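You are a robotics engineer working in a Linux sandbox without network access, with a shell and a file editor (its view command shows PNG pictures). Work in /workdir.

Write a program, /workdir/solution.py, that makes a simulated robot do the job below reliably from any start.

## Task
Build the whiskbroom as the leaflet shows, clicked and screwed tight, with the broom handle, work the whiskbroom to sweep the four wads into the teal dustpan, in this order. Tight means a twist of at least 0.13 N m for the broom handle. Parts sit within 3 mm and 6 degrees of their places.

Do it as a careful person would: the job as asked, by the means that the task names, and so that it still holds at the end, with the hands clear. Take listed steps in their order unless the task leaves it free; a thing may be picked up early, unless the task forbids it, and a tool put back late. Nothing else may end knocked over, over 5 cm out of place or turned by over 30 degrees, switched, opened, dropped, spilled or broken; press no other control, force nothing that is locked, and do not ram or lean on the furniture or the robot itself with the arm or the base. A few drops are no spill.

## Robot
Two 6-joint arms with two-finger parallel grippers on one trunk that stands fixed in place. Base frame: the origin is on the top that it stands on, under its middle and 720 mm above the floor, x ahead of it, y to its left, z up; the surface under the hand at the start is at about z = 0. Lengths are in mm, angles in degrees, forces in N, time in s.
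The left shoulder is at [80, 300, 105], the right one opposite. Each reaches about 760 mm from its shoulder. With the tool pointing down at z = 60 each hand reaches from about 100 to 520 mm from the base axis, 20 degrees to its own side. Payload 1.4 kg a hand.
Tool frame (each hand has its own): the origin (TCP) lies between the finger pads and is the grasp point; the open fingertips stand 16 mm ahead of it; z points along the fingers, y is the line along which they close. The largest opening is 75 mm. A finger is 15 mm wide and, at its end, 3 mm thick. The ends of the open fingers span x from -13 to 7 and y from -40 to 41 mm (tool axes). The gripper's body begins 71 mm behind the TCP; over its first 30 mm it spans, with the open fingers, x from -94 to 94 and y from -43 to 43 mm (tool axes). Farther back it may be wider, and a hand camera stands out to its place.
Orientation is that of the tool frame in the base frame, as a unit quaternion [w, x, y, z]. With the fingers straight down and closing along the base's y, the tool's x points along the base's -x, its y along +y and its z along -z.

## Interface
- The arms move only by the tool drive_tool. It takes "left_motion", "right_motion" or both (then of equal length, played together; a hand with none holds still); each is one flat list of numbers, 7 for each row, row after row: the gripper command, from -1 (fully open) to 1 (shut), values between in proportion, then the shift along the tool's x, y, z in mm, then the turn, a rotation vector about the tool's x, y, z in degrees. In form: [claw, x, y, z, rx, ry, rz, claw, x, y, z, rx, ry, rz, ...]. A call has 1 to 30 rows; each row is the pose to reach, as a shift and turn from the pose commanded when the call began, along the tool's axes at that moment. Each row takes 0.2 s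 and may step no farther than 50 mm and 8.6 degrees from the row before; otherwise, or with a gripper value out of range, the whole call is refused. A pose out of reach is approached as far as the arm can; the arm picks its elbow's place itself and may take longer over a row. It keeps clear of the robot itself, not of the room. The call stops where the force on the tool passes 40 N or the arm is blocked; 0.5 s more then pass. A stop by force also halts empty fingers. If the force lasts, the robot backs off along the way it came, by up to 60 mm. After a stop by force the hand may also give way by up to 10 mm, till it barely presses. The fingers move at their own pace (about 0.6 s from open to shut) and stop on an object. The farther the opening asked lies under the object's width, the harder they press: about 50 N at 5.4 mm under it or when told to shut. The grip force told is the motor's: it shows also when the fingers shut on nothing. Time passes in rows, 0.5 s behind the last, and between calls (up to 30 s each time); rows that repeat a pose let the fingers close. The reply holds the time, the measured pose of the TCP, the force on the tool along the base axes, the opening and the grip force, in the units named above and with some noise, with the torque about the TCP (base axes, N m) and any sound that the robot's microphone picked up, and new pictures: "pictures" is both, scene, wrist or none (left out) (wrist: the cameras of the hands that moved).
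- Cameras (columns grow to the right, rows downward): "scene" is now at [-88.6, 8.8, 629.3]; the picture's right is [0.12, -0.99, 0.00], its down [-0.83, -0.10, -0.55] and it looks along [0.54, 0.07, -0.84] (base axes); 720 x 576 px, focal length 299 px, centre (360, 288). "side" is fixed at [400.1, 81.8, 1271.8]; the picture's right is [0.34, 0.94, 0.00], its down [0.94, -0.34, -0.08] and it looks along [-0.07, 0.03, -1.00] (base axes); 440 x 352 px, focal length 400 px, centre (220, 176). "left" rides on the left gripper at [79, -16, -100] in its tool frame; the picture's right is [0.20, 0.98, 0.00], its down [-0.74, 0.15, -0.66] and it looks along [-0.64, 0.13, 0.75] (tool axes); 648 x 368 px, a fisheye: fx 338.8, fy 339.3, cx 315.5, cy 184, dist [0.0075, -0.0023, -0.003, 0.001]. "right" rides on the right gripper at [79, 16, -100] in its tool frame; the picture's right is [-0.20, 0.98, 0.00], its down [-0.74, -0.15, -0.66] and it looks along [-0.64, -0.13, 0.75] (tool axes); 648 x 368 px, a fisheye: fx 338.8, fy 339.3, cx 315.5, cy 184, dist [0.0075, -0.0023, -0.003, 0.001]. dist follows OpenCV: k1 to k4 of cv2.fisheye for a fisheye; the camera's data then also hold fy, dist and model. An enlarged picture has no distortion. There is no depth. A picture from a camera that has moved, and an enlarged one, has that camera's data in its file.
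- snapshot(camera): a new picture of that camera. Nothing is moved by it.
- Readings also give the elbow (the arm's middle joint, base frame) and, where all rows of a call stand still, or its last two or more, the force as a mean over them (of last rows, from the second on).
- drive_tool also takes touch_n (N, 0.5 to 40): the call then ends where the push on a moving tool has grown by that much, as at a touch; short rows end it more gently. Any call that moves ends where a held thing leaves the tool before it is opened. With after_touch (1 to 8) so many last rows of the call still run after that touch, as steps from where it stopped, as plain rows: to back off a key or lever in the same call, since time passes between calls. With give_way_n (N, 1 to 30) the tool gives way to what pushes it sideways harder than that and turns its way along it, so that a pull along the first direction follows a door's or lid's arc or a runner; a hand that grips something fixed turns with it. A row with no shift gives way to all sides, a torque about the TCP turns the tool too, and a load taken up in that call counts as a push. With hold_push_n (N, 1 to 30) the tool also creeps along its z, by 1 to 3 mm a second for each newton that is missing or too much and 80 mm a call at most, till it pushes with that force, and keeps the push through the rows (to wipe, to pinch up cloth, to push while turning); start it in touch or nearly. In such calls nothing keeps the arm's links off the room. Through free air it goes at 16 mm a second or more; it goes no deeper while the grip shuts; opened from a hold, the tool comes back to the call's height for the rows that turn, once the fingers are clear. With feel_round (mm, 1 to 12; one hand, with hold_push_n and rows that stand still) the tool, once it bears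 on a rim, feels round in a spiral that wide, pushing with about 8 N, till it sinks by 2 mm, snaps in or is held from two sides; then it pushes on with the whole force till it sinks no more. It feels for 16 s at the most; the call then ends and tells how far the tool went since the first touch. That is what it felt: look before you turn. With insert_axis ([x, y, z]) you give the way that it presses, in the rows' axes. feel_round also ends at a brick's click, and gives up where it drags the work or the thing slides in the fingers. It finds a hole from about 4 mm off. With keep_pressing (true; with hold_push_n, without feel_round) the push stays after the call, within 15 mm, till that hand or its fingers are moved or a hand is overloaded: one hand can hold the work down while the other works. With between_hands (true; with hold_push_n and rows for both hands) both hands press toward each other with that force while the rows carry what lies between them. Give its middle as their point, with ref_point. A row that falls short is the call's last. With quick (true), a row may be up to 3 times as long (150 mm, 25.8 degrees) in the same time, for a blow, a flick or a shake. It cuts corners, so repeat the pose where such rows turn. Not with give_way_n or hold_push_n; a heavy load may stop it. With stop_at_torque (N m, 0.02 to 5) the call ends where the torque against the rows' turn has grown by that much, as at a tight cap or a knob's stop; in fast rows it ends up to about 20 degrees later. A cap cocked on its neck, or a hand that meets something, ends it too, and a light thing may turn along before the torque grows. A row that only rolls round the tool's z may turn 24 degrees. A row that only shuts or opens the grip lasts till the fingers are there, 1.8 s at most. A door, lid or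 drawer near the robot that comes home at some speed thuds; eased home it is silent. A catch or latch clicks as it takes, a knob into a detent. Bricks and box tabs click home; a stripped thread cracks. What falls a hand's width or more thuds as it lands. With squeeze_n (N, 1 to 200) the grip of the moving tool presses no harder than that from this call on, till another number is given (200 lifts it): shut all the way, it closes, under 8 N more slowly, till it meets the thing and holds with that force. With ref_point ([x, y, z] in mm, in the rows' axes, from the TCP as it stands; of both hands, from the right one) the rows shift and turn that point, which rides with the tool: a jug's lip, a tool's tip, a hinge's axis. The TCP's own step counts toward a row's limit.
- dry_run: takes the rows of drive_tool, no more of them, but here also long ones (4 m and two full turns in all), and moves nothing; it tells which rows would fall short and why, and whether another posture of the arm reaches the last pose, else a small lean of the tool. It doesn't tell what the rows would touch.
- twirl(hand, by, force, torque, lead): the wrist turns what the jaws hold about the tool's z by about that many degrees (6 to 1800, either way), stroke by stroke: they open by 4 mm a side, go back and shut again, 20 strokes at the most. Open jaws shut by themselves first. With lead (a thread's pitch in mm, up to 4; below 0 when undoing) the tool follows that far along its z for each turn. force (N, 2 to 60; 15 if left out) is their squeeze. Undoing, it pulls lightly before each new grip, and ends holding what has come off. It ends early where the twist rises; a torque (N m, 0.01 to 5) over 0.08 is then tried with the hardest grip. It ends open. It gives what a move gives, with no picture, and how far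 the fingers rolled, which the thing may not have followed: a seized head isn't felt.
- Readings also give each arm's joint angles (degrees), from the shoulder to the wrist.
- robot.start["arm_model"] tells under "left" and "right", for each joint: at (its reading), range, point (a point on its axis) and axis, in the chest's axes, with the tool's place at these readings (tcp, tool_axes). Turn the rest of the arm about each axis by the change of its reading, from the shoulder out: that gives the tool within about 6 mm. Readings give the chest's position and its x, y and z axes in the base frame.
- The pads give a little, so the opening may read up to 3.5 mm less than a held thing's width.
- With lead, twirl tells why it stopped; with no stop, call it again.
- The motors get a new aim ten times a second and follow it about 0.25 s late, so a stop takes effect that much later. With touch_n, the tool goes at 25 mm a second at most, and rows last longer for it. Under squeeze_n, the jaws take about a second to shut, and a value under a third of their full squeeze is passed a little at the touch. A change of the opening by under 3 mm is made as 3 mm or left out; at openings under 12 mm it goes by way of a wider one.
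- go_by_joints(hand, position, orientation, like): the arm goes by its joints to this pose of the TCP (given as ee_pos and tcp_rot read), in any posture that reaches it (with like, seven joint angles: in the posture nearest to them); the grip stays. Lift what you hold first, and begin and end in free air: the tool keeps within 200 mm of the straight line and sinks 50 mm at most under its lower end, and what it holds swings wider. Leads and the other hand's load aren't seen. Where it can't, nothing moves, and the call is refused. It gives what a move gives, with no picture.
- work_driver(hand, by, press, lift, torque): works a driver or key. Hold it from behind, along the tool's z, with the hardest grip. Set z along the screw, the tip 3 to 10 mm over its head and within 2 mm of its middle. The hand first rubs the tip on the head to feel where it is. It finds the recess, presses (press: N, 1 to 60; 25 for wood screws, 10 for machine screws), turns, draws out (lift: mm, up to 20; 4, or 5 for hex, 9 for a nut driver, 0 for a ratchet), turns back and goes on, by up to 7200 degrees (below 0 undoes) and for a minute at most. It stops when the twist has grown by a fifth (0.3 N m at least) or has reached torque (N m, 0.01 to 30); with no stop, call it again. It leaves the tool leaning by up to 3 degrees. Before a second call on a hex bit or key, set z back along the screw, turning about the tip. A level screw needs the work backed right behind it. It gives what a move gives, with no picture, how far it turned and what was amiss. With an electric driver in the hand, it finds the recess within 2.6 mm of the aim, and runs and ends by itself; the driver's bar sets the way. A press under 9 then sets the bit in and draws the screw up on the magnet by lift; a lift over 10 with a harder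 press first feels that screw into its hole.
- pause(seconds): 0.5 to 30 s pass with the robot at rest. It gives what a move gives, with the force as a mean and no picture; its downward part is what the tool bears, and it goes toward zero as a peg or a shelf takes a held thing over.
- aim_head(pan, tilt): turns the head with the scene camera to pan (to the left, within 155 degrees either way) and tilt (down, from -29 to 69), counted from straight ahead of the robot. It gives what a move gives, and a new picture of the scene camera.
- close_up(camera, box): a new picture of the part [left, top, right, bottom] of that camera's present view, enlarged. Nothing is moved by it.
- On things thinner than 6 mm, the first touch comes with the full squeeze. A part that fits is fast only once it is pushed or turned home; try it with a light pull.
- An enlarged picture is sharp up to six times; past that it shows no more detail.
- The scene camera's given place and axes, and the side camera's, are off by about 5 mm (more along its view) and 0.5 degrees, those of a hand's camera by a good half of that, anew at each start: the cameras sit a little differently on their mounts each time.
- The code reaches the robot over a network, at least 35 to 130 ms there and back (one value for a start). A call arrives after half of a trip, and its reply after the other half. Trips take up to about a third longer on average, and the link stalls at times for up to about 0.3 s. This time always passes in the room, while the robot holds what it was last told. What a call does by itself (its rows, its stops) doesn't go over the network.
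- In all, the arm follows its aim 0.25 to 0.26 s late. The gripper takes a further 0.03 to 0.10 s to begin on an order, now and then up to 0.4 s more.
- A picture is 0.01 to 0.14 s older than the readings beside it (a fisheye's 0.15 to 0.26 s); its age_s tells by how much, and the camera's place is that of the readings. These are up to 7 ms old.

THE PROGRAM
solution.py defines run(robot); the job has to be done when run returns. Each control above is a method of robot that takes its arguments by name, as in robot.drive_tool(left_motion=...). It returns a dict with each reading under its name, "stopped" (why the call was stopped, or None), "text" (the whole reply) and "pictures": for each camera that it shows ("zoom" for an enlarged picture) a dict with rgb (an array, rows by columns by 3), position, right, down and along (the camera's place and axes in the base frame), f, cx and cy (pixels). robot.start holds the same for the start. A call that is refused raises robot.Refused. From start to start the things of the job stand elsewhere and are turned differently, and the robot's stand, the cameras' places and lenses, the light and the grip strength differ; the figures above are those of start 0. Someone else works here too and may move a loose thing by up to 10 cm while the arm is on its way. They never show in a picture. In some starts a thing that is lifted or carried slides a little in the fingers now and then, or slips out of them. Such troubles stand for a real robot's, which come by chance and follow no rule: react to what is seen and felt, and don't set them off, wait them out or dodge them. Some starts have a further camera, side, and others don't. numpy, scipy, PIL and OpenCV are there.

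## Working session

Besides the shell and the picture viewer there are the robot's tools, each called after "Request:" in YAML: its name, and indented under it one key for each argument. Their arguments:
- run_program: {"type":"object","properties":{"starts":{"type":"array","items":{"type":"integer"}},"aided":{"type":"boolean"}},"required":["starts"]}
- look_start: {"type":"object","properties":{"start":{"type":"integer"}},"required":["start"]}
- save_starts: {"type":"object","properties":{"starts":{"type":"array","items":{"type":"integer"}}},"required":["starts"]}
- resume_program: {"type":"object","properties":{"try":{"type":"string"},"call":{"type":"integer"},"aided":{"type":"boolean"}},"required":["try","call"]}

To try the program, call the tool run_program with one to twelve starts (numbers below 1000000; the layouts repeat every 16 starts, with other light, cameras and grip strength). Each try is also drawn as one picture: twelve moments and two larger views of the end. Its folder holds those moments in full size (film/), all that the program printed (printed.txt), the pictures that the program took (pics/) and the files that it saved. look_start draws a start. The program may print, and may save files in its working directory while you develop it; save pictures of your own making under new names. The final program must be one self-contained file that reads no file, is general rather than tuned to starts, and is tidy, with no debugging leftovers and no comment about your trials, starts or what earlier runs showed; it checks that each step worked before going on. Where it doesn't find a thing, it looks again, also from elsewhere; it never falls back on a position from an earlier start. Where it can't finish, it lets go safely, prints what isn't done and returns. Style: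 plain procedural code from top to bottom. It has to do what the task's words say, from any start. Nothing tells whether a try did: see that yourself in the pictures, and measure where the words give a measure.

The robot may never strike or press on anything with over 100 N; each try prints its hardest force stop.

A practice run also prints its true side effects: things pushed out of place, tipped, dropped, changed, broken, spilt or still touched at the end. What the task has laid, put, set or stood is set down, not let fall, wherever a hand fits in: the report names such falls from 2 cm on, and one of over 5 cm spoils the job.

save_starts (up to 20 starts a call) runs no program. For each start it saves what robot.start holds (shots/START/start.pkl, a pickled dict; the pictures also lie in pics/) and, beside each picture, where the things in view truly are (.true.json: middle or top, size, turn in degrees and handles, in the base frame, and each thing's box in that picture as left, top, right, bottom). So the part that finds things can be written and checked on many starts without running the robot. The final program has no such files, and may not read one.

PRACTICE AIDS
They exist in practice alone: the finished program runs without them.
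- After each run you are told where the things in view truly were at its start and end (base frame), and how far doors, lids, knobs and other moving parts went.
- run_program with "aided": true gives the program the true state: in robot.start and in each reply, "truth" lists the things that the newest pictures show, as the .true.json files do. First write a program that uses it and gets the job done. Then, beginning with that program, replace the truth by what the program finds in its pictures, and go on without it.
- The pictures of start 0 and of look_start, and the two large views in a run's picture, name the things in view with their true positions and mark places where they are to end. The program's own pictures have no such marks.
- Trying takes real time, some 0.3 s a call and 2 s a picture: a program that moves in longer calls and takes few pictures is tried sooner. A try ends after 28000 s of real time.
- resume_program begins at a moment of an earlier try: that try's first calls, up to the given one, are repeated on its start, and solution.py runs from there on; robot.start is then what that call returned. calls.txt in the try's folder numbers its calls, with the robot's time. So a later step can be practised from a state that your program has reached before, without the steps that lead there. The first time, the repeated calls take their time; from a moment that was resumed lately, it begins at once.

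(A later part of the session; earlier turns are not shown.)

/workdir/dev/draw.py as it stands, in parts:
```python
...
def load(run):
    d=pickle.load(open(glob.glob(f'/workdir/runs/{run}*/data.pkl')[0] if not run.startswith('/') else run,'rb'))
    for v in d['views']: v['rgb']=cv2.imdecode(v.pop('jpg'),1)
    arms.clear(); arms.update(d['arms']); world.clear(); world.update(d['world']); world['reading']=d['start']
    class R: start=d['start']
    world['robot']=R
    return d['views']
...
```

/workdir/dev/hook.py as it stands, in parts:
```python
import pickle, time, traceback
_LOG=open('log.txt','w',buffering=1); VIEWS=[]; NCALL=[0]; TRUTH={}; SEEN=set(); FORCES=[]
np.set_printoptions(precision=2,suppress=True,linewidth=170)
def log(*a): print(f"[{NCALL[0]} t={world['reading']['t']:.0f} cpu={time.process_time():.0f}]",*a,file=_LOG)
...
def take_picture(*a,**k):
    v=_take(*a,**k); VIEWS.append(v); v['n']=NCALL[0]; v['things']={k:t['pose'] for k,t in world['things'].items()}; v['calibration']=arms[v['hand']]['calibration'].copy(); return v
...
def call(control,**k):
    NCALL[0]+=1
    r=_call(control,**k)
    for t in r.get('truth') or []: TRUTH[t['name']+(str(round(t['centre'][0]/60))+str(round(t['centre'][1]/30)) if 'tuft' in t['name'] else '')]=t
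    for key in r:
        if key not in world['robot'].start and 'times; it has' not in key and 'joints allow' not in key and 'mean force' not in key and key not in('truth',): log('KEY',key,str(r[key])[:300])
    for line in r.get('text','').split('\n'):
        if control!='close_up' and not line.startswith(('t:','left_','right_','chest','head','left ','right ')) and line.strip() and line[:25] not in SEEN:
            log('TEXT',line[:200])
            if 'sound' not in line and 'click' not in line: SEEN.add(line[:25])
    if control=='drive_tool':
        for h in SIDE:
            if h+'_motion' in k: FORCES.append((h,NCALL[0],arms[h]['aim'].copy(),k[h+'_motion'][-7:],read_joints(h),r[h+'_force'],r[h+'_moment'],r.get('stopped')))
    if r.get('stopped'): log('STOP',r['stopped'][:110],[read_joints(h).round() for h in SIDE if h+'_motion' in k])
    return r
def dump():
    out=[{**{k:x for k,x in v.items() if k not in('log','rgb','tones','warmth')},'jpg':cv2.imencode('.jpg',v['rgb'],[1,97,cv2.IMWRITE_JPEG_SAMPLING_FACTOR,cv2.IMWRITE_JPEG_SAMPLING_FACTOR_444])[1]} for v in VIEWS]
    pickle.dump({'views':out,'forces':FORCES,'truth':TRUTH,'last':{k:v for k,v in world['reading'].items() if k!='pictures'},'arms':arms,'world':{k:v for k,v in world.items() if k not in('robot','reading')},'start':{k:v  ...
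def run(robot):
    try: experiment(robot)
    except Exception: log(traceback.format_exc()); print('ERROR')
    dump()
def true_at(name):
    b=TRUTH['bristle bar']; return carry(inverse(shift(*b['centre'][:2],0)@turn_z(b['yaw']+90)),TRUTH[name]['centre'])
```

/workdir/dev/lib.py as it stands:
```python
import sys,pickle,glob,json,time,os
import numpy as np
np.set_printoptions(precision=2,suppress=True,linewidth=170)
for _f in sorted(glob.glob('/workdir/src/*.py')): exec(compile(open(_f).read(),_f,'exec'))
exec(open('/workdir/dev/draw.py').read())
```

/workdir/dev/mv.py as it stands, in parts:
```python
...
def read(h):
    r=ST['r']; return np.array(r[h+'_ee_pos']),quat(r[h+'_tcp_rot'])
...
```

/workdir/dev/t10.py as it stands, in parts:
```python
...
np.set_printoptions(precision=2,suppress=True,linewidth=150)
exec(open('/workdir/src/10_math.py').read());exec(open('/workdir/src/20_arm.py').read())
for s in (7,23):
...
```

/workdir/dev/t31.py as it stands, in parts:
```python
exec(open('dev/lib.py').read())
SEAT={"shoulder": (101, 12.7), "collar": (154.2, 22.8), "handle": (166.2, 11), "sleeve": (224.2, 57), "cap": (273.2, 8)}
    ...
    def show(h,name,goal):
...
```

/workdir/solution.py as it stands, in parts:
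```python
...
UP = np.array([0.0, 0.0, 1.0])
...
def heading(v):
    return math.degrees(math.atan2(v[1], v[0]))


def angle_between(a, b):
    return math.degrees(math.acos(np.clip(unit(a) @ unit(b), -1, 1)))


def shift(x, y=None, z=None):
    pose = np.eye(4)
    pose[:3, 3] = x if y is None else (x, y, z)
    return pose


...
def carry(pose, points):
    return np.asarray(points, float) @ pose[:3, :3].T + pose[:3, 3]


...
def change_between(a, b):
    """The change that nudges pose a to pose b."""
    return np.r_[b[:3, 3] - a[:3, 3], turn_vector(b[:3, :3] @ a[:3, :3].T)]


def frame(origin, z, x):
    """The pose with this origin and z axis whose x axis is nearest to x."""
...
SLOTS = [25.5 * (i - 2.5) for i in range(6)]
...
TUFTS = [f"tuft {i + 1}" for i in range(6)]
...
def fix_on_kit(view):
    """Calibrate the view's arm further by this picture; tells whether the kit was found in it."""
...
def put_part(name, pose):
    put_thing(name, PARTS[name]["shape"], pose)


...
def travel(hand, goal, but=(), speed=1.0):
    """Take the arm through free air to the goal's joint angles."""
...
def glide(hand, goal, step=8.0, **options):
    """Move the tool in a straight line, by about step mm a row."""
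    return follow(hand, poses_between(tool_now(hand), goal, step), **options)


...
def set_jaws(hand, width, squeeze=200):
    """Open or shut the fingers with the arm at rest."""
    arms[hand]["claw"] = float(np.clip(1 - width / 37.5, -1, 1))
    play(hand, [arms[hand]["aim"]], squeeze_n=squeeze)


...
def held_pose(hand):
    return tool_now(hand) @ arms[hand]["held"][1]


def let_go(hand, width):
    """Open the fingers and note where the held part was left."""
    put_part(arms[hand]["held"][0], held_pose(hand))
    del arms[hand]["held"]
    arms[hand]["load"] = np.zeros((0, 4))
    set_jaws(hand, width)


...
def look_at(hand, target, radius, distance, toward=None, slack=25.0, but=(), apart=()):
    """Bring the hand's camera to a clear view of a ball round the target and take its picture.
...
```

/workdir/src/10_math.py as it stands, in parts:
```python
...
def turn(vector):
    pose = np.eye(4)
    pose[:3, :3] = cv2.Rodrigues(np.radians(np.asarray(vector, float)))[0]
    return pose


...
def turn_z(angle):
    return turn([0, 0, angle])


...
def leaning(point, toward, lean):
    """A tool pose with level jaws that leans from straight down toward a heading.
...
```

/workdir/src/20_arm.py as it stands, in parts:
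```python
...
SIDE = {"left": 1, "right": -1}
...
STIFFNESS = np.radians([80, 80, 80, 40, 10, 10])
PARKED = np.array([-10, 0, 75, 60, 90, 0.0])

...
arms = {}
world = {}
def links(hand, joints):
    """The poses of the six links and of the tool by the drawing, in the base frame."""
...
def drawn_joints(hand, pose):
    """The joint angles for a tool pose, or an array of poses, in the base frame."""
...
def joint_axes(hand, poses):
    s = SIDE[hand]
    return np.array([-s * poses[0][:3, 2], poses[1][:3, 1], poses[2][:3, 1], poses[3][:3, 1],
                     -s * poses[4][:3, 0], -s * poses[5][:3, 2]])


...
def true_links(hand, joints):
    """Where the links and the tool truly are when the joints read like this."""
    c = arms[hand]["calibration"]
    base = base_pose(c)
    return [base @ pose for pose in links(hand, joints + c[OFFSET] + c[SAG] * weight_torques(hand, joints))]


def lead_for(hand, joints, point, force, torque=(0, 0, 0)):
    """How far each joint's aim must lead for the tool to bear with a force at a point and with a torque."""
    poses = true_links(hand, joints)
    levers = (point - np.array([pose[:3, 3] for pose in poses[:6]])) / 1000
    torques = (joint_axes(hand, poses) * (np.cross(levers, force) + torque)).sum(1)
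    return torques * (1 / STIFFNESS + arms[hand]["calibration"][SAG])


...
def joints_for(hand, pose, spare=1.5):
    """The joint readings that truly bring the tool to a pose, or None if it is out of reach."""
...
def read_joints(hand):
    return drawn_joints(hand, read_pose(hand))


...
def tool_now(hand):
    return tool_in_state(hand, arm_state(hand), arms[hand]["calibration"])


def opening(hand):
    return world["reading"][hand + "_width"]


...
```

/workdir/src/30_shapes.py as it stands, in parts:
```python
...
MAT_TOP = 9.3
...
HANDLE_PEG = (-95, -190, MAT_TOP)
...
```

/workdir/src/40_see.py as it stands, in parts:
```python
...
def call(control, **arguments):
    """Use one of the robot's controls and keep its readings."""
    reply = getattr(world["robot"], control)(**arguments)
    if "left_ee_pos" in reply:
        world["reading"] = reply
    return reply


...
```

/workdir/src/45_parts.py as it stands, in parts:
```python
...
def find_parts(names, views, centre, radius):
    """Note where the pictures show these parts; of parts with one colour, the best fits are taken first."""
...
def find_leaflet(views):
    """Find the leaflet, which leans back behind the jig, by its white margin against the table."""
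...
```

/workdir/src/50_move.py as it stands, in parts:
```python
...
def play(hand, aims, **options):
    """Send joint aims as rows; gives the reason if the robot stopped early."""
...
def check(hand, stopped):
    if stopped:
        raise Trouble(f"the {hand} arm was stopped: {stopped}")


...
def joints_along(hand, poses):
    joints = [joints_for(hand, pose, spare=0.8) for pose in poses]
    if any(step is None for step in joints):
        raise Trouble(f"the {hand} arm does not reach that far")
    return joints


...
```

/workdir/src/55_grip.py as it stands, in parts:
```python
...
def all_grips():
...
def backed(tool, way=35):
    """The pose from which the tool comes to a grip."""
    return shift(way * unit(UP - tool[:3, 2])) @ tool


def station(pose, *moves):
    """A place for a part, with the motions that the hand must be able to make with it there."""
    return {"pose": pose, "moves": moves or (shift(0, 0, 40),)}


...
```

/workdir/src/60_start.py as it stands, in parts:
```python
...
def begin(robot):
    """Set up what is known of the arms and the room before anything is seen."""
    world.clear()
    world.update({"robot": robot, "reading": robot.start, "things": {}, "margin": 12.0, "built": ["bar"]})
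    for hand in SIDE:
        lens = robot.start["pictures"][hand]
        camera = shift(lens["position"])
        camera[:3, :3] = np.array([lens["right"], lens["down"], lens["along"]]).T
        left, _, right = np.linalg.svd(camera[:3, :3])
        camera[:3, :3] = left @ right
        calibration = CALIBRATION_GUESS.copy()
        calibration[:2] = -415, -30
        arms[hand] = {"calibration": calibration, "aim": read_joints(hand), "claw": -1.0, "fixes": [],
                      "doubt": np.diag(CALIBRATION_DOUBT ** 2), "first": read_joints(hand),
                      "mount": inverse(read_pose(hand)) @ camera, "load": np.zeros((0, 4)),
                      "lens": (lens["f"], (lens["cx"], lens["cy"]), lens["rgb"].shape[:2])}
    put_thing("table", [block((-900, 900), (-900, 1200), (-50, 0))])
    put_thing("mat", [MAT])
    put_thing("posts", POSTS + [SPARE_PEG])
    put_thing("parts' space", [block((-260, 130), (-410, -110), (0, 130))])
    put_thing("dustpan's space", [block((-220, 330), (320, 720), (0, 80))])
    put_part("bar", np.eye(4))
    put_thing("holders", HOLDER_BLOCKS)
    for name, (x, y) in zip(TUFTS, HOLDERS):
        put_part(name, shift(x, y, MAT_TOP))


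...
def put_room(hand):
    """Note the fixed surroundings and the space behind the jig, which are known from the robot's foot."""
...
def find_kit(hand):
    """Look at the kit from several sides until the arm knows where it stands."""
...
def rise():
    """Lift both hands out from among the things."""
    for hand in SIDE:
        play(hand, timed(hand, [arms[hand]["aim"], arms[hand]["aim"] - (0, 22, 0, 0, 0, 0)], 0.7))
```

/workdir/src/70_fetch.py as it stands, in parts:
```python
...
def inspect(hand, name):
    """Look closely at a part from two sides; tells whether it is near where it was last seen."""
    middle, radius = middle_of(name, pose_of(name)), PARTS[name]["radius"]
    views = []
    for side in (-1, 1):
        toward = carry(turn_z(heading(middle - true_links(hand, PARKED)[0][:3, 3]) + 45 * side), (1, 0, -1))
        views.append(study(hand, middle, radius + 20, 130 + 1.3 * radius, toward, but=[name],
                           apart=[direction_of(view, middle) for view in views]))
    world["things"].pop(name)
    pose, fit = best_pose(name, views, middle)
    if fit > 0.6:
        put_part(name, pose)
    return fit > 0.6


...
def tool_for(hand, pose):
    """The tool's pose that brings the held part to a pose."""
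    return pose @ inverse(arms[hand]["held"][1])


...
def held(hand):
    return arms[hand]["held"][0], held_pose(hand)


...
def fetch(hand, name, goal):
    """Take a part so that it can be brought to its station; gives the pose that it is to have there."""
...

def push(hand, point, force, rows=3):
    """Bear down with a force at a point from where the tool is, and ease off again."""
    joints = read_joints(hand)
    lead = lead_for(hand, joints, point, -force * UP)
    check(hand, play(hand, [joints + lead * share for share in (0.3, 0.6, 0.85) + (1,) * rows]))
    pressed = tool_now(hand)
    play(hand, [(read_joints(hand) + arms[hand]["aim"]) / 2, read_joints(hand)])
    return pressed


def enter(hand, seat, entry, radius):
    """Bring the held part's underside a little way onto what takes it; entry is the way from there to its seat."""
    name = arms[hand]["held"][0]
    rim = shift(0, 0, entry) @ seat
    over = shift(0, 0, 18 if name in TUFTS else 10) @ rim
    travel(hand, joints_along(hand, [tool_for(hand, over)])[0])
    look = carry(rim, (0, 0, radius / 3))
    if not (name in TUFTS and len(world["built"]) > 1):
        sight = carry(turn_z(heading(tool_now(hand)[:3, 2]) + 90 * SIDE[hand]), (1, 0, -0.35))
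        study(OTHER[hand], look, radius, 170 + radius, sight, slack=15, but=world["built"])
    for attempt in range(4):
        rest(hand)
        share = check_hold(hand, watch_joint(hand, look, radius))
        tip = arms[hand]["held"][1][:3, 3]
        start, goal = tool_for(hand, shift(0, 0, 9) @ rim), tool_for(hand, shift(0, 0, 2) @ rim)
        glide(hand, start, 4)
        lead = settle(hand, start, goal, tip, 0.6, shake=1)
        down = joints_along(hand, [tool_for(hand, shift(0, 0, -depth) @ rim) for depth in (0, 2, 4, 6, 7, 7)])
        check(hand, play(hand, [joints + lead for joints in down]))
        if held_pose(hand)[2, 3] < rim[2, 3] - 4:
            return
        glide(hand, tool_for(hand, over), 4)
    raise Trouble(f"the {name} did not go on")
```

```bash
cd /workdir; python3 - <<'E'
def sub(f,a,b):
    s=open(f).read(); assert a in s,(f,a); open(f,'w').write(s.replace(a,b,1))
sub('src/20_arm.py','PARKED = np.array([-10, 0, 75, 60, 90, 0.0])','PARKED = {"left": np.array([-35, 0, 75, 60, 90, 0.0]), "right": np.array([-10, 0, 75, 60, 90, 0.0])}')
sub('src/70_fetch.py','true_links(hand, PARKED)','true_links(hand, PARKED[hand])')
s=open('dev/hook.py').read()
s=s.replace('''def run(robot):
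    try: experiment(robot)''','''DONE=[]
def checkpoint(name):
    DONE.append(name); call('pause',seconds=0.5)
    pickle.dump((NCALL[0],DONE,arms,{k:v for k,v in world.items() if k not in('robot','reading','grips')},TRUTH),open(f'ck_{name.replace(" ","")}.pkl','wb')); log('CHECKPOINT',name)
def todo(name): return name not in DONE
def run(robot):
    if RESUME:
        import base64,zlib
        NCALL[0],done,a,w,t=pickle.loads(zlib.decompress(base64.b64decode(RESUME))); DONE.extend(done); arms.update(a); world.update(w); TRUTH.update(t)
        world.update(robot=robot,reading=robot.start,grips=all_grips())
    try: experiment(robot)''')
s=s.replace("'start':{k:v for k,v in world['robot'].start.items()}","'start':{k:v for k,v in world['robot'].start.items() if k!='pictures'}").replace("if k not in('robot','reading')},'start'","if k not in('robot','reading','grips')},'start'")
s+='''
def traced(f,show=lambda r:r):
    def g(*a,**k):
        r=f(*a,**k); log(f.__name__,*[x for x in a if isinstance(x,str)],show(r)); return r
    g.__name__=f.__name__
    return g
def tf(T): return 'h%.0f l%.0f %s'%(heading(T[:3,2]),angle_between(T[:3,2],-UP),'lo' if T[2,0]<0 else 'hi')
plan_move=traced(plan_move,lambda r:(tf(r[0]),r[1],r[2][:3,3].round(),r[3]))
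best_pose=traced(best_pose,lambda r:(r[0][:3,3].round(1),'tilt',round(angle_between(r[0][:3,2],UP)),'yaw',round(heading(r[0][:3,0])),round(r[1],2)))
_ch=check_hold
def check_hold(hand,views):
    a=held_pose(hand); r=_ch(hand,views)
    for v in views: v['held']=held(hand)
    log('check_hold',change_between(a,held_pose(hand)).round(1),'share %.2f'%r,[round(float(v.get('share',-1)),2) for v in views]); return r
_st=settle
def settle(hand,start,goal,point,within,**k):
    n=NCALL[0]; r=_st(hand,start,goal,point,within,**k); log('settle',NCALL[0]-n,(carry(tool_now(hand),point)-carry(goal,point)).round(1),change_between(goal,tool_now(hand))[3:].round(1)); return r
take=traced(take,lambda r:[opening(h) for h in SIDE])
def F(h): return np.array(world['reading'][h+'_force'])
def M(h): return np.array(world['reading'][h+'_moment'])
def text(): return world['reading']['text']
'''
s=s.replace("    if r.get('stopped'): log('STOP'","    if control!='close_up' and any(w in r.get('text','').lower() for w in('sound','click','heard','thud','crack')): log('SOUND',[l[:150] for l in r['text'].split('\\n') if any(w in l.lower() for w in('sound','click','heard','thud','crack'))])\n    if r.get('stopped'): log('STOP'")
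open('dev/hook.py','w').write(s)
E
cat > mk <<'E'
#!/usr/bin/env python3
import sys,glob,base64,zlib,pickle
src=''.join(open(f).read() for f in sorted(glob.glob('/workdir/src/*.py')))
res=''
if len(sys.argv)>2:
    raw=open(glob.glob(f'/workdir/runs/{sys.argv[2]}*/ck_{sys.argv[3]}.pkl')[0],'rb').read(); res=base64.b64encode(zlib.compress(raw)).decode(); print('resume at call',pickle.loads(raw)[0])
src+=open('/workdir/dev/hook.py').read()+open(f'/workdir/dev/{sys.argv[1]}.py').read()+f'\nRESUME={res!r}\n'
open('/workdir/solution.py','w').write(src)
exec(src.replace("open('log.txt','w',buffering=1)",'None'))
E
cat >> src/60_start.py <<'E'

def park(hand):
    travel(hand, PARKED[hand])


def get_ready():
    """Calibrate both arms on the kit and find the leaflet and the loose parts."""
    world["margin"] = 25
    put_room("left")
    rise()
    for hand in SIDE:
        views = find_kit(hand)
        put_room(hand)
        if hand == "left":
            park(hand)
    wide = [look_at("right", (-50, -270, 12), 250, 330, toward, slack=15)
            for toward in ((0.3, 0.1, -1), (0.1, -0.6, -1), (0.7, 0.5, -1))]
    for view in wide:
        fix_on_kit(view)
    find_leaflet(views + wide)
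    put_part("handle", shift(HANDLE_PEG))
    find_parts(["shoulder", "sleeve", "collar", "cap"], wide, (-50, -270), 260)
    del world["things"]["parts' space"]
    world["margin"] = 12


E
cat > dev/e7.py <<'E'
SEATS={"shoulder": (101, 12.7), "collar": (154.2, 22.8), "handle": (166.2, 11), "sleeve": (224.2, 57), "cap": (273.2, 8)}
def experiment(robot):
    if todo('ready'):
        begin(robot); world['grips']=all_grips(); get_ready(); checkpoint('ready')
    for i,sl in ((0,3),(3,0),(1,4),(4,1),(2,5),(5,2)):
        name=TUFTS[i]; hand='left'
        if not todo(name): continue
        seat=shift(0,SLOTS[sl],16.7)
        pose=fetch(hand,name,station(shift(0,0,17)@seat,shift(0,0,86))); seat=shift(0,0,-17)@pose
        enter(hand,seat,84.3,60)
        glide(hand,tool_for(hand,pose),5); log('down',change_between(pose,held_pose(hand)),F(hand))
        tool=tool_now(hand); let_go(hand,opening(hand)+10,seat); glide(hand,shift(0,0,15)@tool,6)
        world['built'].append(name)
        take_picture('right',(0,SLOTS[sl],112),30)['tag']='rel'
        set_jaws(hand,0); top=shift(0,SLOTS[sl],113.7)@frame((0,0,0),tool[:3,2],tool[:3,0])@shift(-5,0,-15.5); tip=np.array([5,0,15.5])
        glide(hand,shift(0,0,10)@top,5); settle(hand,shift(0,0,10)@top,shift(0,0,3)@top,tip,1.5); glide(hand,shift(0,0,0)@top,1.5)
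        for f in (10,20,28,34):
            P=push(hand,carry(top,tip),f); log('push',f,(carry(P,tip)-carry(top,tip)).round(1),FORCES[-2][5])
        glide(hand,shift(0,0,30)@top,6)
        take_picture('right',(0,SLOTS[sl],112),30)['tag']='pressed'
        checkpoint(name)
E
./mk e7
```

```text
(no output)
```

Request:
run_program:
  starts: [1]
  aided: true

```text
start 1: the program ran to its end; ended at 155 s after 88 calls; force stops 1, the hardest at 57 N; side effects: hb tuft6 is still touched; picture: runs/016_start1/film.png
truly, at the start (base frame, mm): bristle bar middle [392.0, 36.0, 95.0], turned -89.0 degrees; broom collar middle [246.0, -154.0, 15.0], turned -104.0 degrees; grip sleeve middle [458.0, -228.0, 24.0], turned -178.0 degrees; bristle tuft middle [348.0, 311.0, 58.0], turned -89.0 degrees; bristle tuft middle [349.0, 251.0, 58.0], turned -89.0 degrees; bristle tuft middle [350.0, 191.0, 58.0], turned -89.0 degrees; bristle tuft middle [238.0, 309.0, 58.0], turned -89.0 degrees; bristle tuft middle [239.0, 249.0, 58.0], turned -89.0 degrees; bristle tuft middle [240.0, 189.0, 58.0], turned -89.0 degrees; broom shoulder middle [381.0, -177.0, 47.0], turned -89.0 degrees; broom handle middle [300.0, -155.0, 67.0], turned -89.0 degrees; hanging cap middle [253.0, -307.0, 13.0], turned -16.0 degrees; teal dustpan middle [514.0, 498.0, 32.0], turned -180.0 degrees; orange tissue wad middle [340.0, 446.0, 13.0], turned 157.0 degrees; red tissue wad middle [263.0, 437.0, 13.0], turned 15.0 degrees; small yellow t-shirt middle [606.0, 229.0, 32.0], its own corners (two of the hem, then the upper outer ends) [[527.0, 225.0, 1.0], [599.0, 233.0, 1.0], [655.0, 131.0, 1.0], [551.0, 306.0, 1.0]], the middle of its top edge [690.0, 206.0,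 5.0], 21% lying open
truly, at the end (base frame, mm): bristle bar middle [393.0, 36.0, 95.0], turned -89.0 degrees; broom collar middle [246.0, -154.0, 15.0], turned -104.0 degrees; grip sleeve middle [458.0, -228.0, 24.0], turned -178.0 degrees; bristle tuft middle [348.0, 310.0, 58.0], turned -89.0 degrees; bristle tuft middle [349.0, 250.0, 58.0], turned -89.0 degrees; bristle tuft middle [350.0, 191.0, 58.0], turned -89.0 degrees; bristle tuft middle [238.0, 309.0, 58.0], turned -89.0 degrees; bristle tuft middle [239.0, 249.0, 58.0], turned -89.0 degrees; bristle tuft middle [393.0, 49.0, 65.0], turned -89.0 degrees; broom shoulder middle [381.0, -177.0, 47.0], turned -89.0 degrees; broom handle middle [301.0, -155.0, 67.0], turned -89.0 degrees; hanging cap middle [253.0, -307.0, 13.0], turned -16.0 degrees; teal dustpan middle [514.0, 498.0, 32.0], turned -180.0 degrees; grey project board middle [302.0, 35.0, 49.0], turned -89.0 degrees; whiskbroom leaflet middle [595.0, -146.0, 133.0], turned -89.0 degrees; small yellow t-shirt middle [606.0, 229.0, 32.0], its own corners (two of the hem, then the upper outer ends) [[527.0, 225.0, 1.0], [599.0, 233.0, 1.0], [655.0, 131.0, 1.0], [551.0, 306.0, 1.0]], the middle of its top edge [690.0, 206.0, 5.0], 21% lying open
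ERROR
```

```bash
cd /workdir; cut -c1-220 runs/016_start1/log.txt | grep -v "KEY\|^  File\|^    " | tail -30
```

```text
[53 t=91 cpu=14] best_pose collar (array([-149.1, -187.7,    8.8]), 'tilt', 0, 'yaw', -157, np.float64(0.73))
[53 t=91 cpu=15] best_pose collar (array([-149.7, -337.7,   14. ]), 'tilt', 119, 'yaw', 131, np.float64(0.47))
[53 t=91 cpu=16] best_pose collar (array([-149.1, -187.8,    8.8]), 'tilt', 0, 'yaw', -55, np.float64(0.74))
[53 t=91 cpu=17] best_pose collar (array([-149.1, -187.8,    8.7]), 'tilt', 0, 'yaw', 12, np.float64(0.74))
[53 t=91 cpu=18] best_pose cap (array([-149.6, -186.9,   28.3]), 'tilt', 157, 'yaw', 88, np.float64(0.56))
[53 t=91 cpu=20] best_pose cap (array([-146.6, -342.4,   14.1]), 'tilt', 169, 'yaw', 73, np.float64(0.58))
[53 t=91 cpu=21] best_pose cap (array([-151.1, -198.9,   21.9]), 'tilt', 98, 'yaw', -152, np.float64(0.51))
[53 t=91 cpu=22] best_pose cap (array([-148.8, -186.4,   10.9]), 'tilt', 17, 'yaw', 85, np.float64(0.52))
[53 t=91 cpu=24] best_pose shoulder (array([ -15. , -213. ,    9.9]), 'tilt', 0, 'yaw', 0, np.float64(0.68))
[53 t=91 cpu=25] best_pose shoulder (array([ 200.5, -356.3,    0.8]), 'tilt', 68, 'yaw', -171, np.float64(0.27))
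[53 t=91 cpu=26] best_pose sleeve (array([  60.6, -265.3,    1.3]), 'tilt', 0, 'yaw', -32, np.float64(0.61))
[54 t=107 cpu=26] CHECKPOINT ready
[54 t=107 cpu=26] plan_move left tuft 1 ('h0 l36 lo', np.float64(24.4), array([ 0., 13., 34.]), np.True_)
[61 t=117 cpu=26] settle 2 [ 0.8 -0.1 -0.9] [-0.1  0.3  0.1]
[62 t=118 cpu=26] take left tuft 1 [23.4, 74.9]
[71 t=129 cpu=27] check_hold [-0.4 -1.  -0.9  0.   0.2 -0.1] share 0.76 [0.75, 0.81]
[75 t=137 cpu=27] settle 3 [-0.3 -0.5  0.7] [ 0.  -0.1  0.2]
[77 t=142 cpu=27] down [-1.83  1.12 -2.13  0.51  0.3   0.18] [ 3.3 -3.5  1.4]
[84 t=150 cpu=27] settle 2 [0.2 0.  0.3] [ 0.  -0.   0.3]
[86 t=153 cpu=27] TEXT heard: snap
[86 t=153 cpu=27] SOUND ['heard: snap']
[87 t=154 cpu=27] push 10 [-1.2  2.1 -9.9] [-8.5, 3.9, 30.2]
[88 t=155 cpu=27] TEXT stops so far: 1, the hardest at 57 N
[88 t=155 cpu=27] TEXT stopped in row 4 (left hand): the force on the tool passed its limit at 57 N (the readings are from after the stop); the commanded pose is now the measured one
[88 t=155 cpu=27] STOP stopped in row 4 (left hand): the force on the tool passed its limit at 57 N (the readings are from after the  [array([ 43.,  13.,  93.,  46., 114.,  40.])]
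[88 t=155 cpu=27] Traceback (most recent call last):
<run_path>.Trouble: the left arm was stopped: stopped in row 4 (left hand): the force on the tool passed its limit at 57 N (the readings are from after the stop); the commanded pose is now the measured one
```

```bash
cd /workdir; cat > dev/t30.py <<'E'
exec(open('dev/lib.py').read())
r=sys.argv[1]; load(r); d=pickle.load(open(glob.glob(f'runs/{r}*/data.pkl')[0],'rb'))
for h,n,aim0,row,q,F,M,st in d['forces']:
    if n<int(sys.argv[2]) or n>int(sys.argv[3]): continue
    goal=links(h,aim0)[-1]@shift(row[1:4])@turn(row[4:]); aim=drawn_joints(h,goal)
    P=links(h,q); ax=joint_axes(h,P); lev=(P[-1][:3,3]-np.array([p[:3,3] for p in P[:6]]))/1000
    tau=-(ax*(np.cross(lev,F)+M)).sum(1)
    print(n,'F',F,'tau',tau,'lag',aim-q,'d',change_between(P[-1],goal)[:3].round(1))
E
python3 dev/t30.py 016 82 88; python3 - <<'E'
import pickle
d=pickle.load(open('/workdir/runs/016_start1/data.pkl','rb')); print(d['last']['text']); print([k for k in d['last']]); print(d['arms']['left']['calibration'][18:30].round(2))
E
```

```text
82 F [-0.3, -1.1, 2.8] tau [-0.48  0.96  0.92  0.22  0.12  0.03] lag [-0.19  0.09  0.27 -1.06  0.26  0.45] d [ 3.7 -0.8 -0.6]
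83 F [2.0, -1.5, 4.0] tau [ 0.02  1.4   1.8   0.78 -0.07 -0.08] lag [-0.04  0.01  0.3  -0.95  0.03 -0.12] d [ 2.1 -1.3 -0.5]
84 F [-0.8, 1.1, 0.3] tau [ 0.18  0.1  -0.26 -0.34 -0.07  0.05] lag [-0.06 -0.08  0.51 -1.18 -0.11 -0.38] d [ 1.9 -1.4 -0.9]
85 F [-0.2, -0.3, 4.6] tau [-0.1   1.71  1.45  0.29 -0.11 -0.03] lag [-0.14  0.01  0.6  -0.88 -0.62 -0.72] d [ 0.3 -0.8 -2.7]
86 F [-8.5, 3.9, 30.2] tau [-0.77 11.9   7.66  0.17 -0.8   0.11] lag [-0.07  1.92  1.27  2.13 -3.24  0.47] d [-16.    2.4 -23.8]
87 F [-5.6, 2.7, 11.5] tau [-0.48  4.63  2.4  -0.45 -0.24  0.09] lag [-0.03  0.92  0.4   0.24 -0.52 -0.06] d [-2.5  0.6 -9.2]
88 F [-7.0, 3.0, 13.0] tau [-0.76  5.27  2.64 -0.57 -0.21  0.13] lag [-0.39  6.02  4.38  3.89 -6.61  0.84] d [-38.1  12.5 -69.8]
t: 155.4
left_ee_pos: [390.2, 48.0, 126.6]
left_tcp_rot: [0.311, -0.025, 0.95, -0.003]
left_force: [-7.0, 3.0, 13.0]
left_moment: [0.0, 0.0, 0.01]
left_width: 0.0
left_grasp_force: 0.9
left_joint angles: [43.2, 13.2, 0.0, 92.8, 46.2, 114.3, 40.2]
left_elbow: [118.8, 244.9, 362.2]
right_ee_pos: [442.8, -63.9, 179.9]
right_tcp_rot: [0.243, -0.449, 0.797, 0.322]
right_force: [0.8, -0.2, -0.5]
right_moment: [-0.01, 0.01, 0.01]
right_width: 74.9
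right_grasp_force: 0.1
right_joint angles: [19.7, 24.6, 0.0, 69.4, 59.3, 48.9, -29.0]
right_elbow: [182.1, -256.1, 344.9]
left joints allow a turn about the tool's z of: [160.0, -70.0]
chest position: [0.1, -0.0, 105.0]
chest axes: [[1.0, 0.0, 0.0002], [0.0, 1.0, 0.0], [-0.0002, 0.0, 1.0]]
stops so far: 1, the hardest at 57 N
stopped in row 4 (left hand): the force on the tool passed its limit at 57 N (the readings are from after the stop); the commanded pose is now the measured one
['stopped', 'text', 't', 'left_ee_pos', 'left_tcp_rot', 'left_force', 'left_moment', 'left_width', 'left_grasp_force', 'left_joint angles', 'left_elbow', 'right_ee_pos', 'right_tcp_rot', 'right_force', 'right_moment', 'right_width', 'right_grasp_force', 'right_joint angles', 'right_elbow', "left joints allow a turn about the tool's z of", 'chest position', 'chest axes', 'stops so far', 'stopped in row 4 (left hand)', 'truth']
[ 0.    0.04  0.03  0.26  0.62 -0.   -0.11 -0.04 -0.02 -0.04 -0.02 -0.08]
```

```bash
cd /workdir; sed -i 's/^STIFFNESS = .*/STIFFNESS = np.radians([380, 380, 380, 20, 12, 12])/' src/20_arm.py
cat > dev/e8.py <<'E'
def experiment(robot):
    ch=np.random.default_rng(1)
    for h,hd,lean,p in (('right',40,40,(-125,-40,MAT_TOP)),('right',95,30,(-100,40,MAT_TOP))):
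        set_jaws(h,0); tip=np.array([6,0,15.5]); top=leaning(p,hd,lean)@shift(-tip)
        travel(h,joints_for(h,shift(0,0,20)@top)); glide(h,shift(0,0,-1)@top,2); q=read_joints(h); log('start',q)
        for i in range(32):
            f=np.array([*ch.uniform(-.45,.45,2),-1])*(5 if i==0 else ch.uniform(6,24))
            aim=q+lead_for(h,q,np.array(p,float),f)
            st=play(h,list(np.linspace(arms[h]['aim'],aim,5)[1:])+[aim]*3)
            log('f',f.round(1),F(h),(carry(tool_now(h),tip)-p).round(1))
            if st: break
        play(h,list(np.linspace(arms[h]['aim'],q,5)[1:])); glide(h,shift(0,0,30)@top,6)
E
./mk e8 016 ready; sed -n 52,56p runs/016_start1/calls.txt
```

```text
resume at call 54
52 91.2 s pause
53 91.3 s close_up
54 107.1 s pause
55 108.2 s drive_tool
56 111.4 s drive_tool
```

Request:
resume_program:
  try: "016_start1"
  call: 54
  aided: true

```text
start 1: the program ran to its end; ended at 260 s after 74 calls; force stops 0; side effects: none; picture: runs/017_start1/film.png
truly, at the start (base frame, mm): bristle bar middle [392.0, 36.0, 95.0], turned -89.0 degrees; broom collar middle [246.0, -154.0, 15.0], turned -104.0 degrees; grip sleeve middle [458.0, -228.0, 24.0], turned -178.0 degrees; bristle tuft middle [348.0, 311.0, 58.0], turned -89.0 degrees; bristle tuft middle [349.0, 251.0, 58.0], turned -89.0 degrees; bristle tuft middle [350.0, 191.0, 58.0], turned -89.0 degrees; bristle tuft middle [238.0, 309.0, 58.0], turned -89.0 degrees; bristle tuft middle [239.0, 249.0, 58.0], turned -89.0 degrees; bristle tuft middle [240.0, 189.0, 58.0], turned -89.0 degrees; broom shoulder middle [381.0, -177.0, 47.0], turned -89.0 degrees; broom handle middle [300.0, -155.0, 67.0], turned -89.0 degrees; hanging cap middle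 [253.0, -307.0, 13.0], turned -16.0 degrees; teal dustpan middle [514.0, 498.0, 32.0], turned -180.0 degrees; orange tissue wad middle [340.0, 446.0, 13.0], turned 157.0 degrees; red tissue wad middle [263.0, 437.0, 13.0], turned 15.0 degrees; small yellow t-shirt middle [606.0, 229.0, 32.0], its own corners (two of the hem, then the upper outer ends) [[527.0, 225.0, 1.0], [599.0, 233.0, 1.0], [655.0, 131.0, 1.0], [551.0, 306.0, 1.0]], the middle of its top edge [690.0, 206.0, 5.0], 21% lying open
truly, at the end (base frame, mm): bristle bar middle [393.0, 36.0, 95.0], turned -89.0 degrees; broom collar middle [247.0, -154.0, 15.0], turned -104.0 degrees; grip sleeve middle [458.0, -228.0, 24.0], turned -178.0 degrees; bristle tuft middle [348.0, 311.0, 58.0], turned -89.0 degrees; bristle tuft middle [349.0, 251.0, 58.0], turned -89.0 degrees; bristle tuft middle [350.0, 191.0, 58.0], turned -89.0 degrees; bristle tuft middle [238.0, 309.0, 58.0], turned -89.0 degrees; bristle tuft middle [239.0, 249.0, 58.0], turned -89.0 degrees; bristle tuft middle [240.0, 189.0, 58.0], turned -89.0 degrees; broom shoulder middle [381.0, -177.0, 47.0], turned -89.0 degrees; broom handle middle [301.0, -155.0, 67.0], turned -89.0 degrees; hanging cap middle [253.0, -307.0, 13.0], turned -16.0 degrees; teal dustpan middle [514.0, 498.0, 32.0], turned -180.0 degrees; grey project board middle [303.0, 35.0, 49.0], turned -89.0 degrees; purple tissue wad middle [316.0, 536.0, 14.0], turned 20.0 degrees; orange tissue wad middle [340.0, 446.0, 13.0], turned 157.0 degrees
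```

```bash
cd /workdir; head -2 runs/017_start1/calls.txt; tail -1 runs/017_start1/calls.txt; cat > dev/t34.py <<'E'
exec(open('dev/lib.py').read())
r=sys.argv[1]; load(r); d=pickle.load(open(glob.glob(f'runs/{r}*/data.pkl')[0],'rb'))
L=[];Tq=[];Fs=[]
for h,n,aim0,row,q,F,M,st in d['forces']:
    if F[2]<5: continue
    goal=links(h,aim0)[-1]@shift(row[1:4])@turn(row[4:]); aim=drawn_joints(h,goal)
    P=links(h,q); ax=joint_axes(h,P); lev=(P[-1][:3,3]-np.array([p[:3,3] for p in P[:6]]))/1000
    L.append(aim-q); Tq.append(-(ax*(np.cross(lev,F)+M)).sum(1))
L=np.array(L);Tq=np.array(Tq)
for j in range(6):
    k=np.polyfit(L[:,j],Tq[:,j],1); print(j,k,'K Nm/rad',round(np.degrees(k[0])),np.corrcoef(L[:,j],Tq[:,j])[0,1].round(2),L[:,j].std().round(2), (Tq[:,j]-np.polyval(k,L[:,j])).std().round(3))
E
python3 dev/t34.py 017; grep "\] f\|start" runs/017_start1/log.txt | cut -d']' -f2- | head -24
```

```text
1 2.4 s drive_tool
2 4.2 s drive_tool
128 259.6 s drive_tool
0 [ 4.85 -0.28] K Nm/rad 278 0.84 0.2 0.619
1 [6.18 0.43] K Nm/rad 354 0.95 0.37 0.745
2 [4.89 1.14] K Nm/rad 280 0.75 0.31 1.32
3 [ 0.24 -0.05] K Nm/rad 13 0.9 3.68 0.416
4 [0.19 0.04] K Nm/rad 11 0.98 3.15 0.13
5 [ 0.16 -0.02] K Nm/rad 9 0.92 0.82 0.058
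 start [ 59.71  -0.65 135.26   4.77 102.69  17.74]
 f [ 0.1  2.  -5. ] [-1.7 -4.4  1.9] [ 1.7  2.2 -0.6]
 f [ -3.7   4.7 -11.6] [ 1.8 -3.9 11.2] [-2.9  5.8 -1.5]
 f [ -0.9   3.9 -13.4] [-1.8 -5.6 12.9] [-3.1  5.9 -1.8]
 f [  0.9  -8.3 -19.6] [-2.   7.  17.4] [-3.5 -2.  -7.2]
 f [  0.7  -3.1 -20.2] [-2.4  2.9 18.9] [-2.6 -0.8 -6. ]
 f [-1.5 -0.4 -8.4] [-0.5  1.2  7.3] [-0.7  4.  -1.3]
 f [ -0.9  -2.9 -10.7] [ 0.   2.4 10.5] [-1.7  2.1 -2.4]
 f [  3.3  -2.9 -14.7] [-4.8  2.9 13.4] [-0.9  1.4 -2.8]
 f [  8.2   7.9 -19. ] [-1.9 -1.6  8.9] [ 2.5  5.5 -0.8]
 f [ 0.3 -1.8 -8.9] [2.4 4.1 5.6] [ 1.   4.1 -1.3]
 f [ 3.4  0.1 -8.1] [0.  4.6 4.9] [ 3.3  3.  -0.6]
 f [  1.9   4.2 -17. ] [-2.1 -3.3 10.3] [ 2.   3.3 -1.6]
 f [  5.8  -6.4 -15.5] [-3.4  4.1 13.3] [ 8.5 -8.4 -2.9]
 f [ -0.6  -6.9 -17.5] [ 0.9  2.4 14.5] [ 6.7 -9.6 -5.2]
 f [  3.4   0.9 -10.7] [-1.  -1.7  6.5] [ 9.6 -5.5 -0.7]
 f [  4.6   0.1 -15.2] [-1.4  0.5 13.5] [10.2 -6.9 -1.6]
 f [  4.7  -6.6 -20.8] [-4.6  4.4 17.3] [  8.  -11.4  -5.9]
 f [ 1.6  2.4 -9.4] [1.3 0.3 6.5] [ 6.8 -2.5 -0.7]
 f [ 2.  -2.1 -7.5] [1.3 2.4 4.4] [ 8.9 -4.5 -0.5]
 f [  7.    7.1 -21.8] [-0.2 -3.8 11.8] [ 7.5 -1.  -1.4]
 f [-0.2 -1.2 -6.1] [2.  3.6 3.9] [ 8.  -1.5 -0.9]
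 f [  2.8   4.2 -21. ] [-1.4 -4.8 13.6] [ 6.9 -1.8 -2.4]
 f [ -3.4  -4.5 -17.5] [ 2.8  1.5 13.6] [ 5.3 -3.5 -4. ]
```

```bash
cd /workdir; python3 - <<'E'
def sub(f,a,b):
    s=open(f).read(); assert a in s,(f,a); open(f,'w').write(s.replace(a,b,1))
sub('src/20_arm.py','[380, 380, 380, 20, 12, 12]','[360, 360, 360, 14.5, 11, 10]')
sub('src/40_see.py','''        world["reading"] = reply
''','''        world["reading"] = reply
    world["heard"] += str(reply.get("heard", ""))
''')
sub('src/60_start.py','"built": ["bar"]}','"built": ["bar"], "heard": ""}')
s=open('src/70_fetch.py').read()
a=s.index('def push('); b=s.index('def enter(')
s=s[:a]+'''def bearing(hand, tool, point, force):
    """The joint aims with which the tool, touching at a pose, bears straight down at a point."""
    joints = joints_along(hand, [shift(0, 0, -0.12 * force) @ tool])[0]
    return joints + lead_for(hand, joints, point, -force * UP)


def push(hand, tool, point, force):
    """Bear down on a point and ease off again; tells whether something snapped home."""
    world["heard"] = ""
    shares = (0, 0.25, 0.5, 0.75, 0.9, 1, 1, 1, 1, 0.6, 0.3, 0)
    check(hand, play(hand, [bearing(hand, tool, point, force * share) for share in shares]))
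    return "snap" in world["heard"] or "click" in world["heard"]


'''+s[b:]
s=s.replace('def enter(hand, seat, entry, radius):','def enter(hand, seat, entry, radius, least=4):').replace('rim[2, 3] - 4:','rim[2, 3] - least:')
open('src/70_fetch.py','w').write(s)
s=open('dev/hook.py').read()
s=s.replace("world.update(robot=robot,","world.update(heard='',robot=robot,").replace("if control!='close_up' and any(w in r.get('text','').lower() for w in('sound','click','heard','thud','crack')): log('SOUND',[l[:150] for l in r['text'].split('\\n') if any(w in l.lower() for w in('sound','click','heard','thud','crack'))])","if r.get('heard'): log('HEARD',r['heard'])")
s=s.replace("'left ','right ')","'left ','right ','heard','stop')").replace("if key not in world['robot'].start and","if key not in SEEN and not SEEN.add(key) and key not in world['robot'].start and")
s+='''
def tr(name):
    t=TRUTH[name]; return true_at(name).round(1),'yaw',t['yaw']-TRUTH['bristle bar']['yaw'],'tilt',t['tilt'],'bar',TRUTH['bristle bar']['centre'],TRUTH['bristle bar']['tilt']
'''
open('dev/hook.py','w').write(s)
E
grep -n HEARD dev/hook.py | cut -c1-80
cat > dev/e7.py <<'E'
SEATS={"shoulder": (101, 12.7), "collar": (154.2, 22.8), "handle": (166.2, 11), "sleeve": (224.2, 57), "cap": (273.2, 8)}
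FULL={'shoulder':'broom shoulder','sleeve':'grip sleeve','collar':'broom collar','cap':'hanging cap','handle':'broom handle'}
def experiment(robot):
    if todo('ready'):
        begin(robot); world['grips']=all_grips(); get_ready(); checkpoint('ready')
    for i,sl in ((0,3),(3,0),(1,4),(4,1),(2,5),(5,2)):
        name=TUFTS[i]; hand='left'
        if not todo(name): continue
        seat=shift(0,SLOTS[sl],16.7)
        pose=fetch(hand,name,station(shift(0,0,17)@seat,shift(0,0,86))); seat=shift(0,0,-17)@pose
        enter(hand,seat,84.3,60)
        glide(hand,tool_for(hand,pose),5); log('down',change_between(pose,held_pose(hand)),F(hand))
        tool=tool_now(hand); let_go(hand,opening(hand)+10,seat); glide(hand,shift(0,0,15)@tool,6)
        world['built'].append(name)
        set_jaws(hand,0); top=shift(0,SLOTS[sl],113.7)@frame((0,0,0),tool[:3,2],tool[:3,0])@shift(-5,0,-15.5); tip=np.array([5,0,15.5])
        glide(hand,shift(0,0,10)@top,5); settle(hand,shift(0,0,10)@top,shift(0,0,3)@top,tip,1.5)
        for f in (8,12,16,20,25,30):
            ok=push(hand,top,carry(top,tip),f); log('push',f,ok,(carry(tool_now(hand),tip)-carry(top,tip)).round(1))
            if ok: break
        glide(hand,shift(0,0,30)@top,6)
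        take_picture('right',(0,SLOTS[sl],112),30)['tag']='pressed'
        checkpoint(name)
    hand='right'
    for name in ('shoulder','collar'):
        if not todo(name): continue
        park('left'); z,e=SEATS[name]
        seat=fetch(hand,name,station(shift(0,0,z),shift(0,0,e+10)))
        enter(hand,seat,e,90 if name=='shoulder' else 35)
        glide(hand,tool_for(hand,seat),3); log('down',change_between(seat,held_pose(hand)),F(hand))
        take_picture('left',(0,0,z),60)['tag']='down'; log(tr(FULL[name]))
        for f in (8,14,20,26,32):
            ok=push(hand,tool_for(hand,seat),seat[:3,3],f); take_picture('left',(0,0,z),60)['tag']='pushed'; log('push',f,ok,change_between(seat,held_pose(hand)),tr(FULL[name]))
            if ok or name=='collar' and f>15: break
        tool=tool_now(hand); let_go(hand,opening(hand)+15,seat); glide(hand,backed(tool),6); world['built'].append(name)
        take_picture('left',(0,0,z),60)['tag']='left'; log(tr(FULL[name]))
        checkpoint(name)
    name='handle'; z,e=SEATS[name]
    if todo('held'):
        park('left')
        world['seat']=fetch(hand,name,station(shift(0,0,z),shift(0,0,e+10),*[turn_z(-a) for a in (30,60,90)]))
        checkpoint('held')
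    seat=world['seat']
    enter(hand,seat,e,40,-9); log('down',change_between(seat,held_pose(hand)),F(hand))
    take_picture('left',(0,0,z),40)['tag']='down'; log(tr(FULL[name]))
    checkpoint('entered')
E
./mk e7 016 ready
```

```text
22:    if r.get('heard'): log('HEARD',r['heard'])
resume at call 54
```

Request:
resume_program:
  try: "016_start1"
  call: 54
  aided: true

```text
start 1: the program ran to its end; ended at 157 s after 33 calls; force stops 0; side effects: none; picture: runs/018_start1/film.png
truly, at the start (base frame, mm): bristle bar middle [392.0, 36.0, 95.0], turned -89.0 degrees; broom collar middle [246.0, -154.0, 15.0], turned -104.0 degrees; grip sleeve middle [458.0, -228.0, 24.0], turned -178.0 degrees; bristle tuft middle [348.0, 311.0, 58.0], turned -89.0 degrees; bristle tuft middle [349.0, 251.0, 58.0], turned -89.0 degrees; bristle tuft middle [350.0, 191.0, 58.0], turned -89.0 degrees; bristle tuft middle [238.0, 309.0, 58.0], turned -89.0 degrees; bristle tuft middle [239.0, 249.0, 58.0], turned -89.0 degrees; bristle tuft middle [240.0, 189.0, 58.0], turned -89.0 degrees; broom shoulder middle [381.0, -177.0, 47.0], turned -89.0 degrees; broom handle middle [300.0, -155.0, 67.0], turned -89.0 degrees; hanging cap middle [253.0, -307.0, 13.0], turned -16.0 degrees; teal dustpan middle [514.0, 498.0, 32.0], turned -180.0 degrees; orange tissue wad middle [340.0, 446.0, 13.0], turned 157.0 degrees; red tissue wad middle [263.0, 437.0, 13.0], turned 15.0 degrees; small yellow t-shirt middle [606.0, 229.0, 32.0], its own corners (two of the hem, then the upper outer ends) [[527.0, 225.0, 1.0], [599.0, 233.0, 1.0], [655.0, 131.0, 1.0], [551.0, 306.0, 1.0]], the middle of its top edge [690.0, 206.0, 5.0], 21% lying open
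truly, at the end (base frame, mm): bristle bar middle [392.0, 37.0, 95.0], turned -89.0 degrees; broom collar middle [246.0, -154.0, 15.0], turned -104.0 degrees; grip sleeve middle [458.0, -228.0, 24.0], turned -178.0 degrees; bristle tuft middle [348.0, 311.0, 58.0], turned -89.0 degrees; bristle tuft middle [349.0, 251.0, 58.0], turned -89.0 degrees; bristle tuft middle [350.0, 191.0, 58.0], turned -89.0 degrees; bristle tuft middle [238.0, 309.0, 58.0], turned -89.0 degrees; bristle tuft middle [239.0, 249.0, 58.0], turned -89.0 degrees; bristle tuft middle [392.0, 49.0, 65.0], turned -89.0 degrees; broom shoulder middle [381.0, -177.0, 47.0], turned -89.0 degrees; broom handle middle [300.0, -155.0, 67.0], turned -89.0 degrees; hanging cap middle [253.0, -307.0, 13.0], turned -16.0 degrees; teal dustpan middle [514.0, 498.0, 32.0], turned -180.0 degrees; grey project board middle [302.0, 35.0, 49.0], turned -89.0 degrees; whiskbroom leaflet middle [595.0, -146.0, 133.0], turned -89.0 degrees; small yellow t-shirt middle [606.0, 229.0, 32.0], its own corners (two of the hem, then the upper outer ends) [[527.0, 225.0, 1.0], [599.0, 233.0, 1.0], [655.0, 131.0, 1.0], [551.0, 306.0, 1.0]], the middle of its top edge [690.0, 206.0, 5.0], 21% lying open
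ERROR
```

```bash
cd /workdir; cat > lg <<'E'
#!/bin/sh
# lg RUN [N]: the tail of a run's log, shortened
sed -e 's/np.float64//g; s/np.True_/True/g; s/np.False_/False/g; s/array//g; s/ cpu=[0-9]*//; s/  */ /g; s/\[ /[/g' /workdir/runs/$1*/log.txt | grep -v "^\[[0-9]* t=[0-9]*\] KEY" | tail -${2:-30} | cut -c1-${3:-170}
E
chmod +x lg; ./lg 018 18
```

```text
[84 t=154] HEARD snap
[84 t=154] push 12 True [1.4 0.2 1.2]
[87 t=157] CHECKPOINT tuft 1
[87 t=157] Traceback (most recent call last):
 File "solution.py", line 1689, in run
 try: experiment(robot)
 ~~~~~~~~~~^^^^^^^
 File "solution.py", line 1727, in experiment
 pose=fetch(hand,name,station(shift(0,0,17)@seat,shift(0,0,86))); seat=shift(0,0,-17)@pose
 File "solution.py", line 1593, in fetch
 tool, width, pose, at_goal = plan_move(hand, name, station(pose_of(name)), goal)
 ~~~~~~~~~^^^^^^^^^^^^^^^^^^^^^^^^^^^^^^^^^^^^^^^^^^
 File "solution.py", line 1697, in g
 r=f(*a,**k); log(f.__name__,*[x for x in a if isinstance(x,str)],show(r)); return r
 File "solution.py", line 1407, in plan_move
 raise Trouble(f"the {hand} hand found no way to take the {name}")
<run_path>.Trouble: the left hand found no way to take the tuft 4
```

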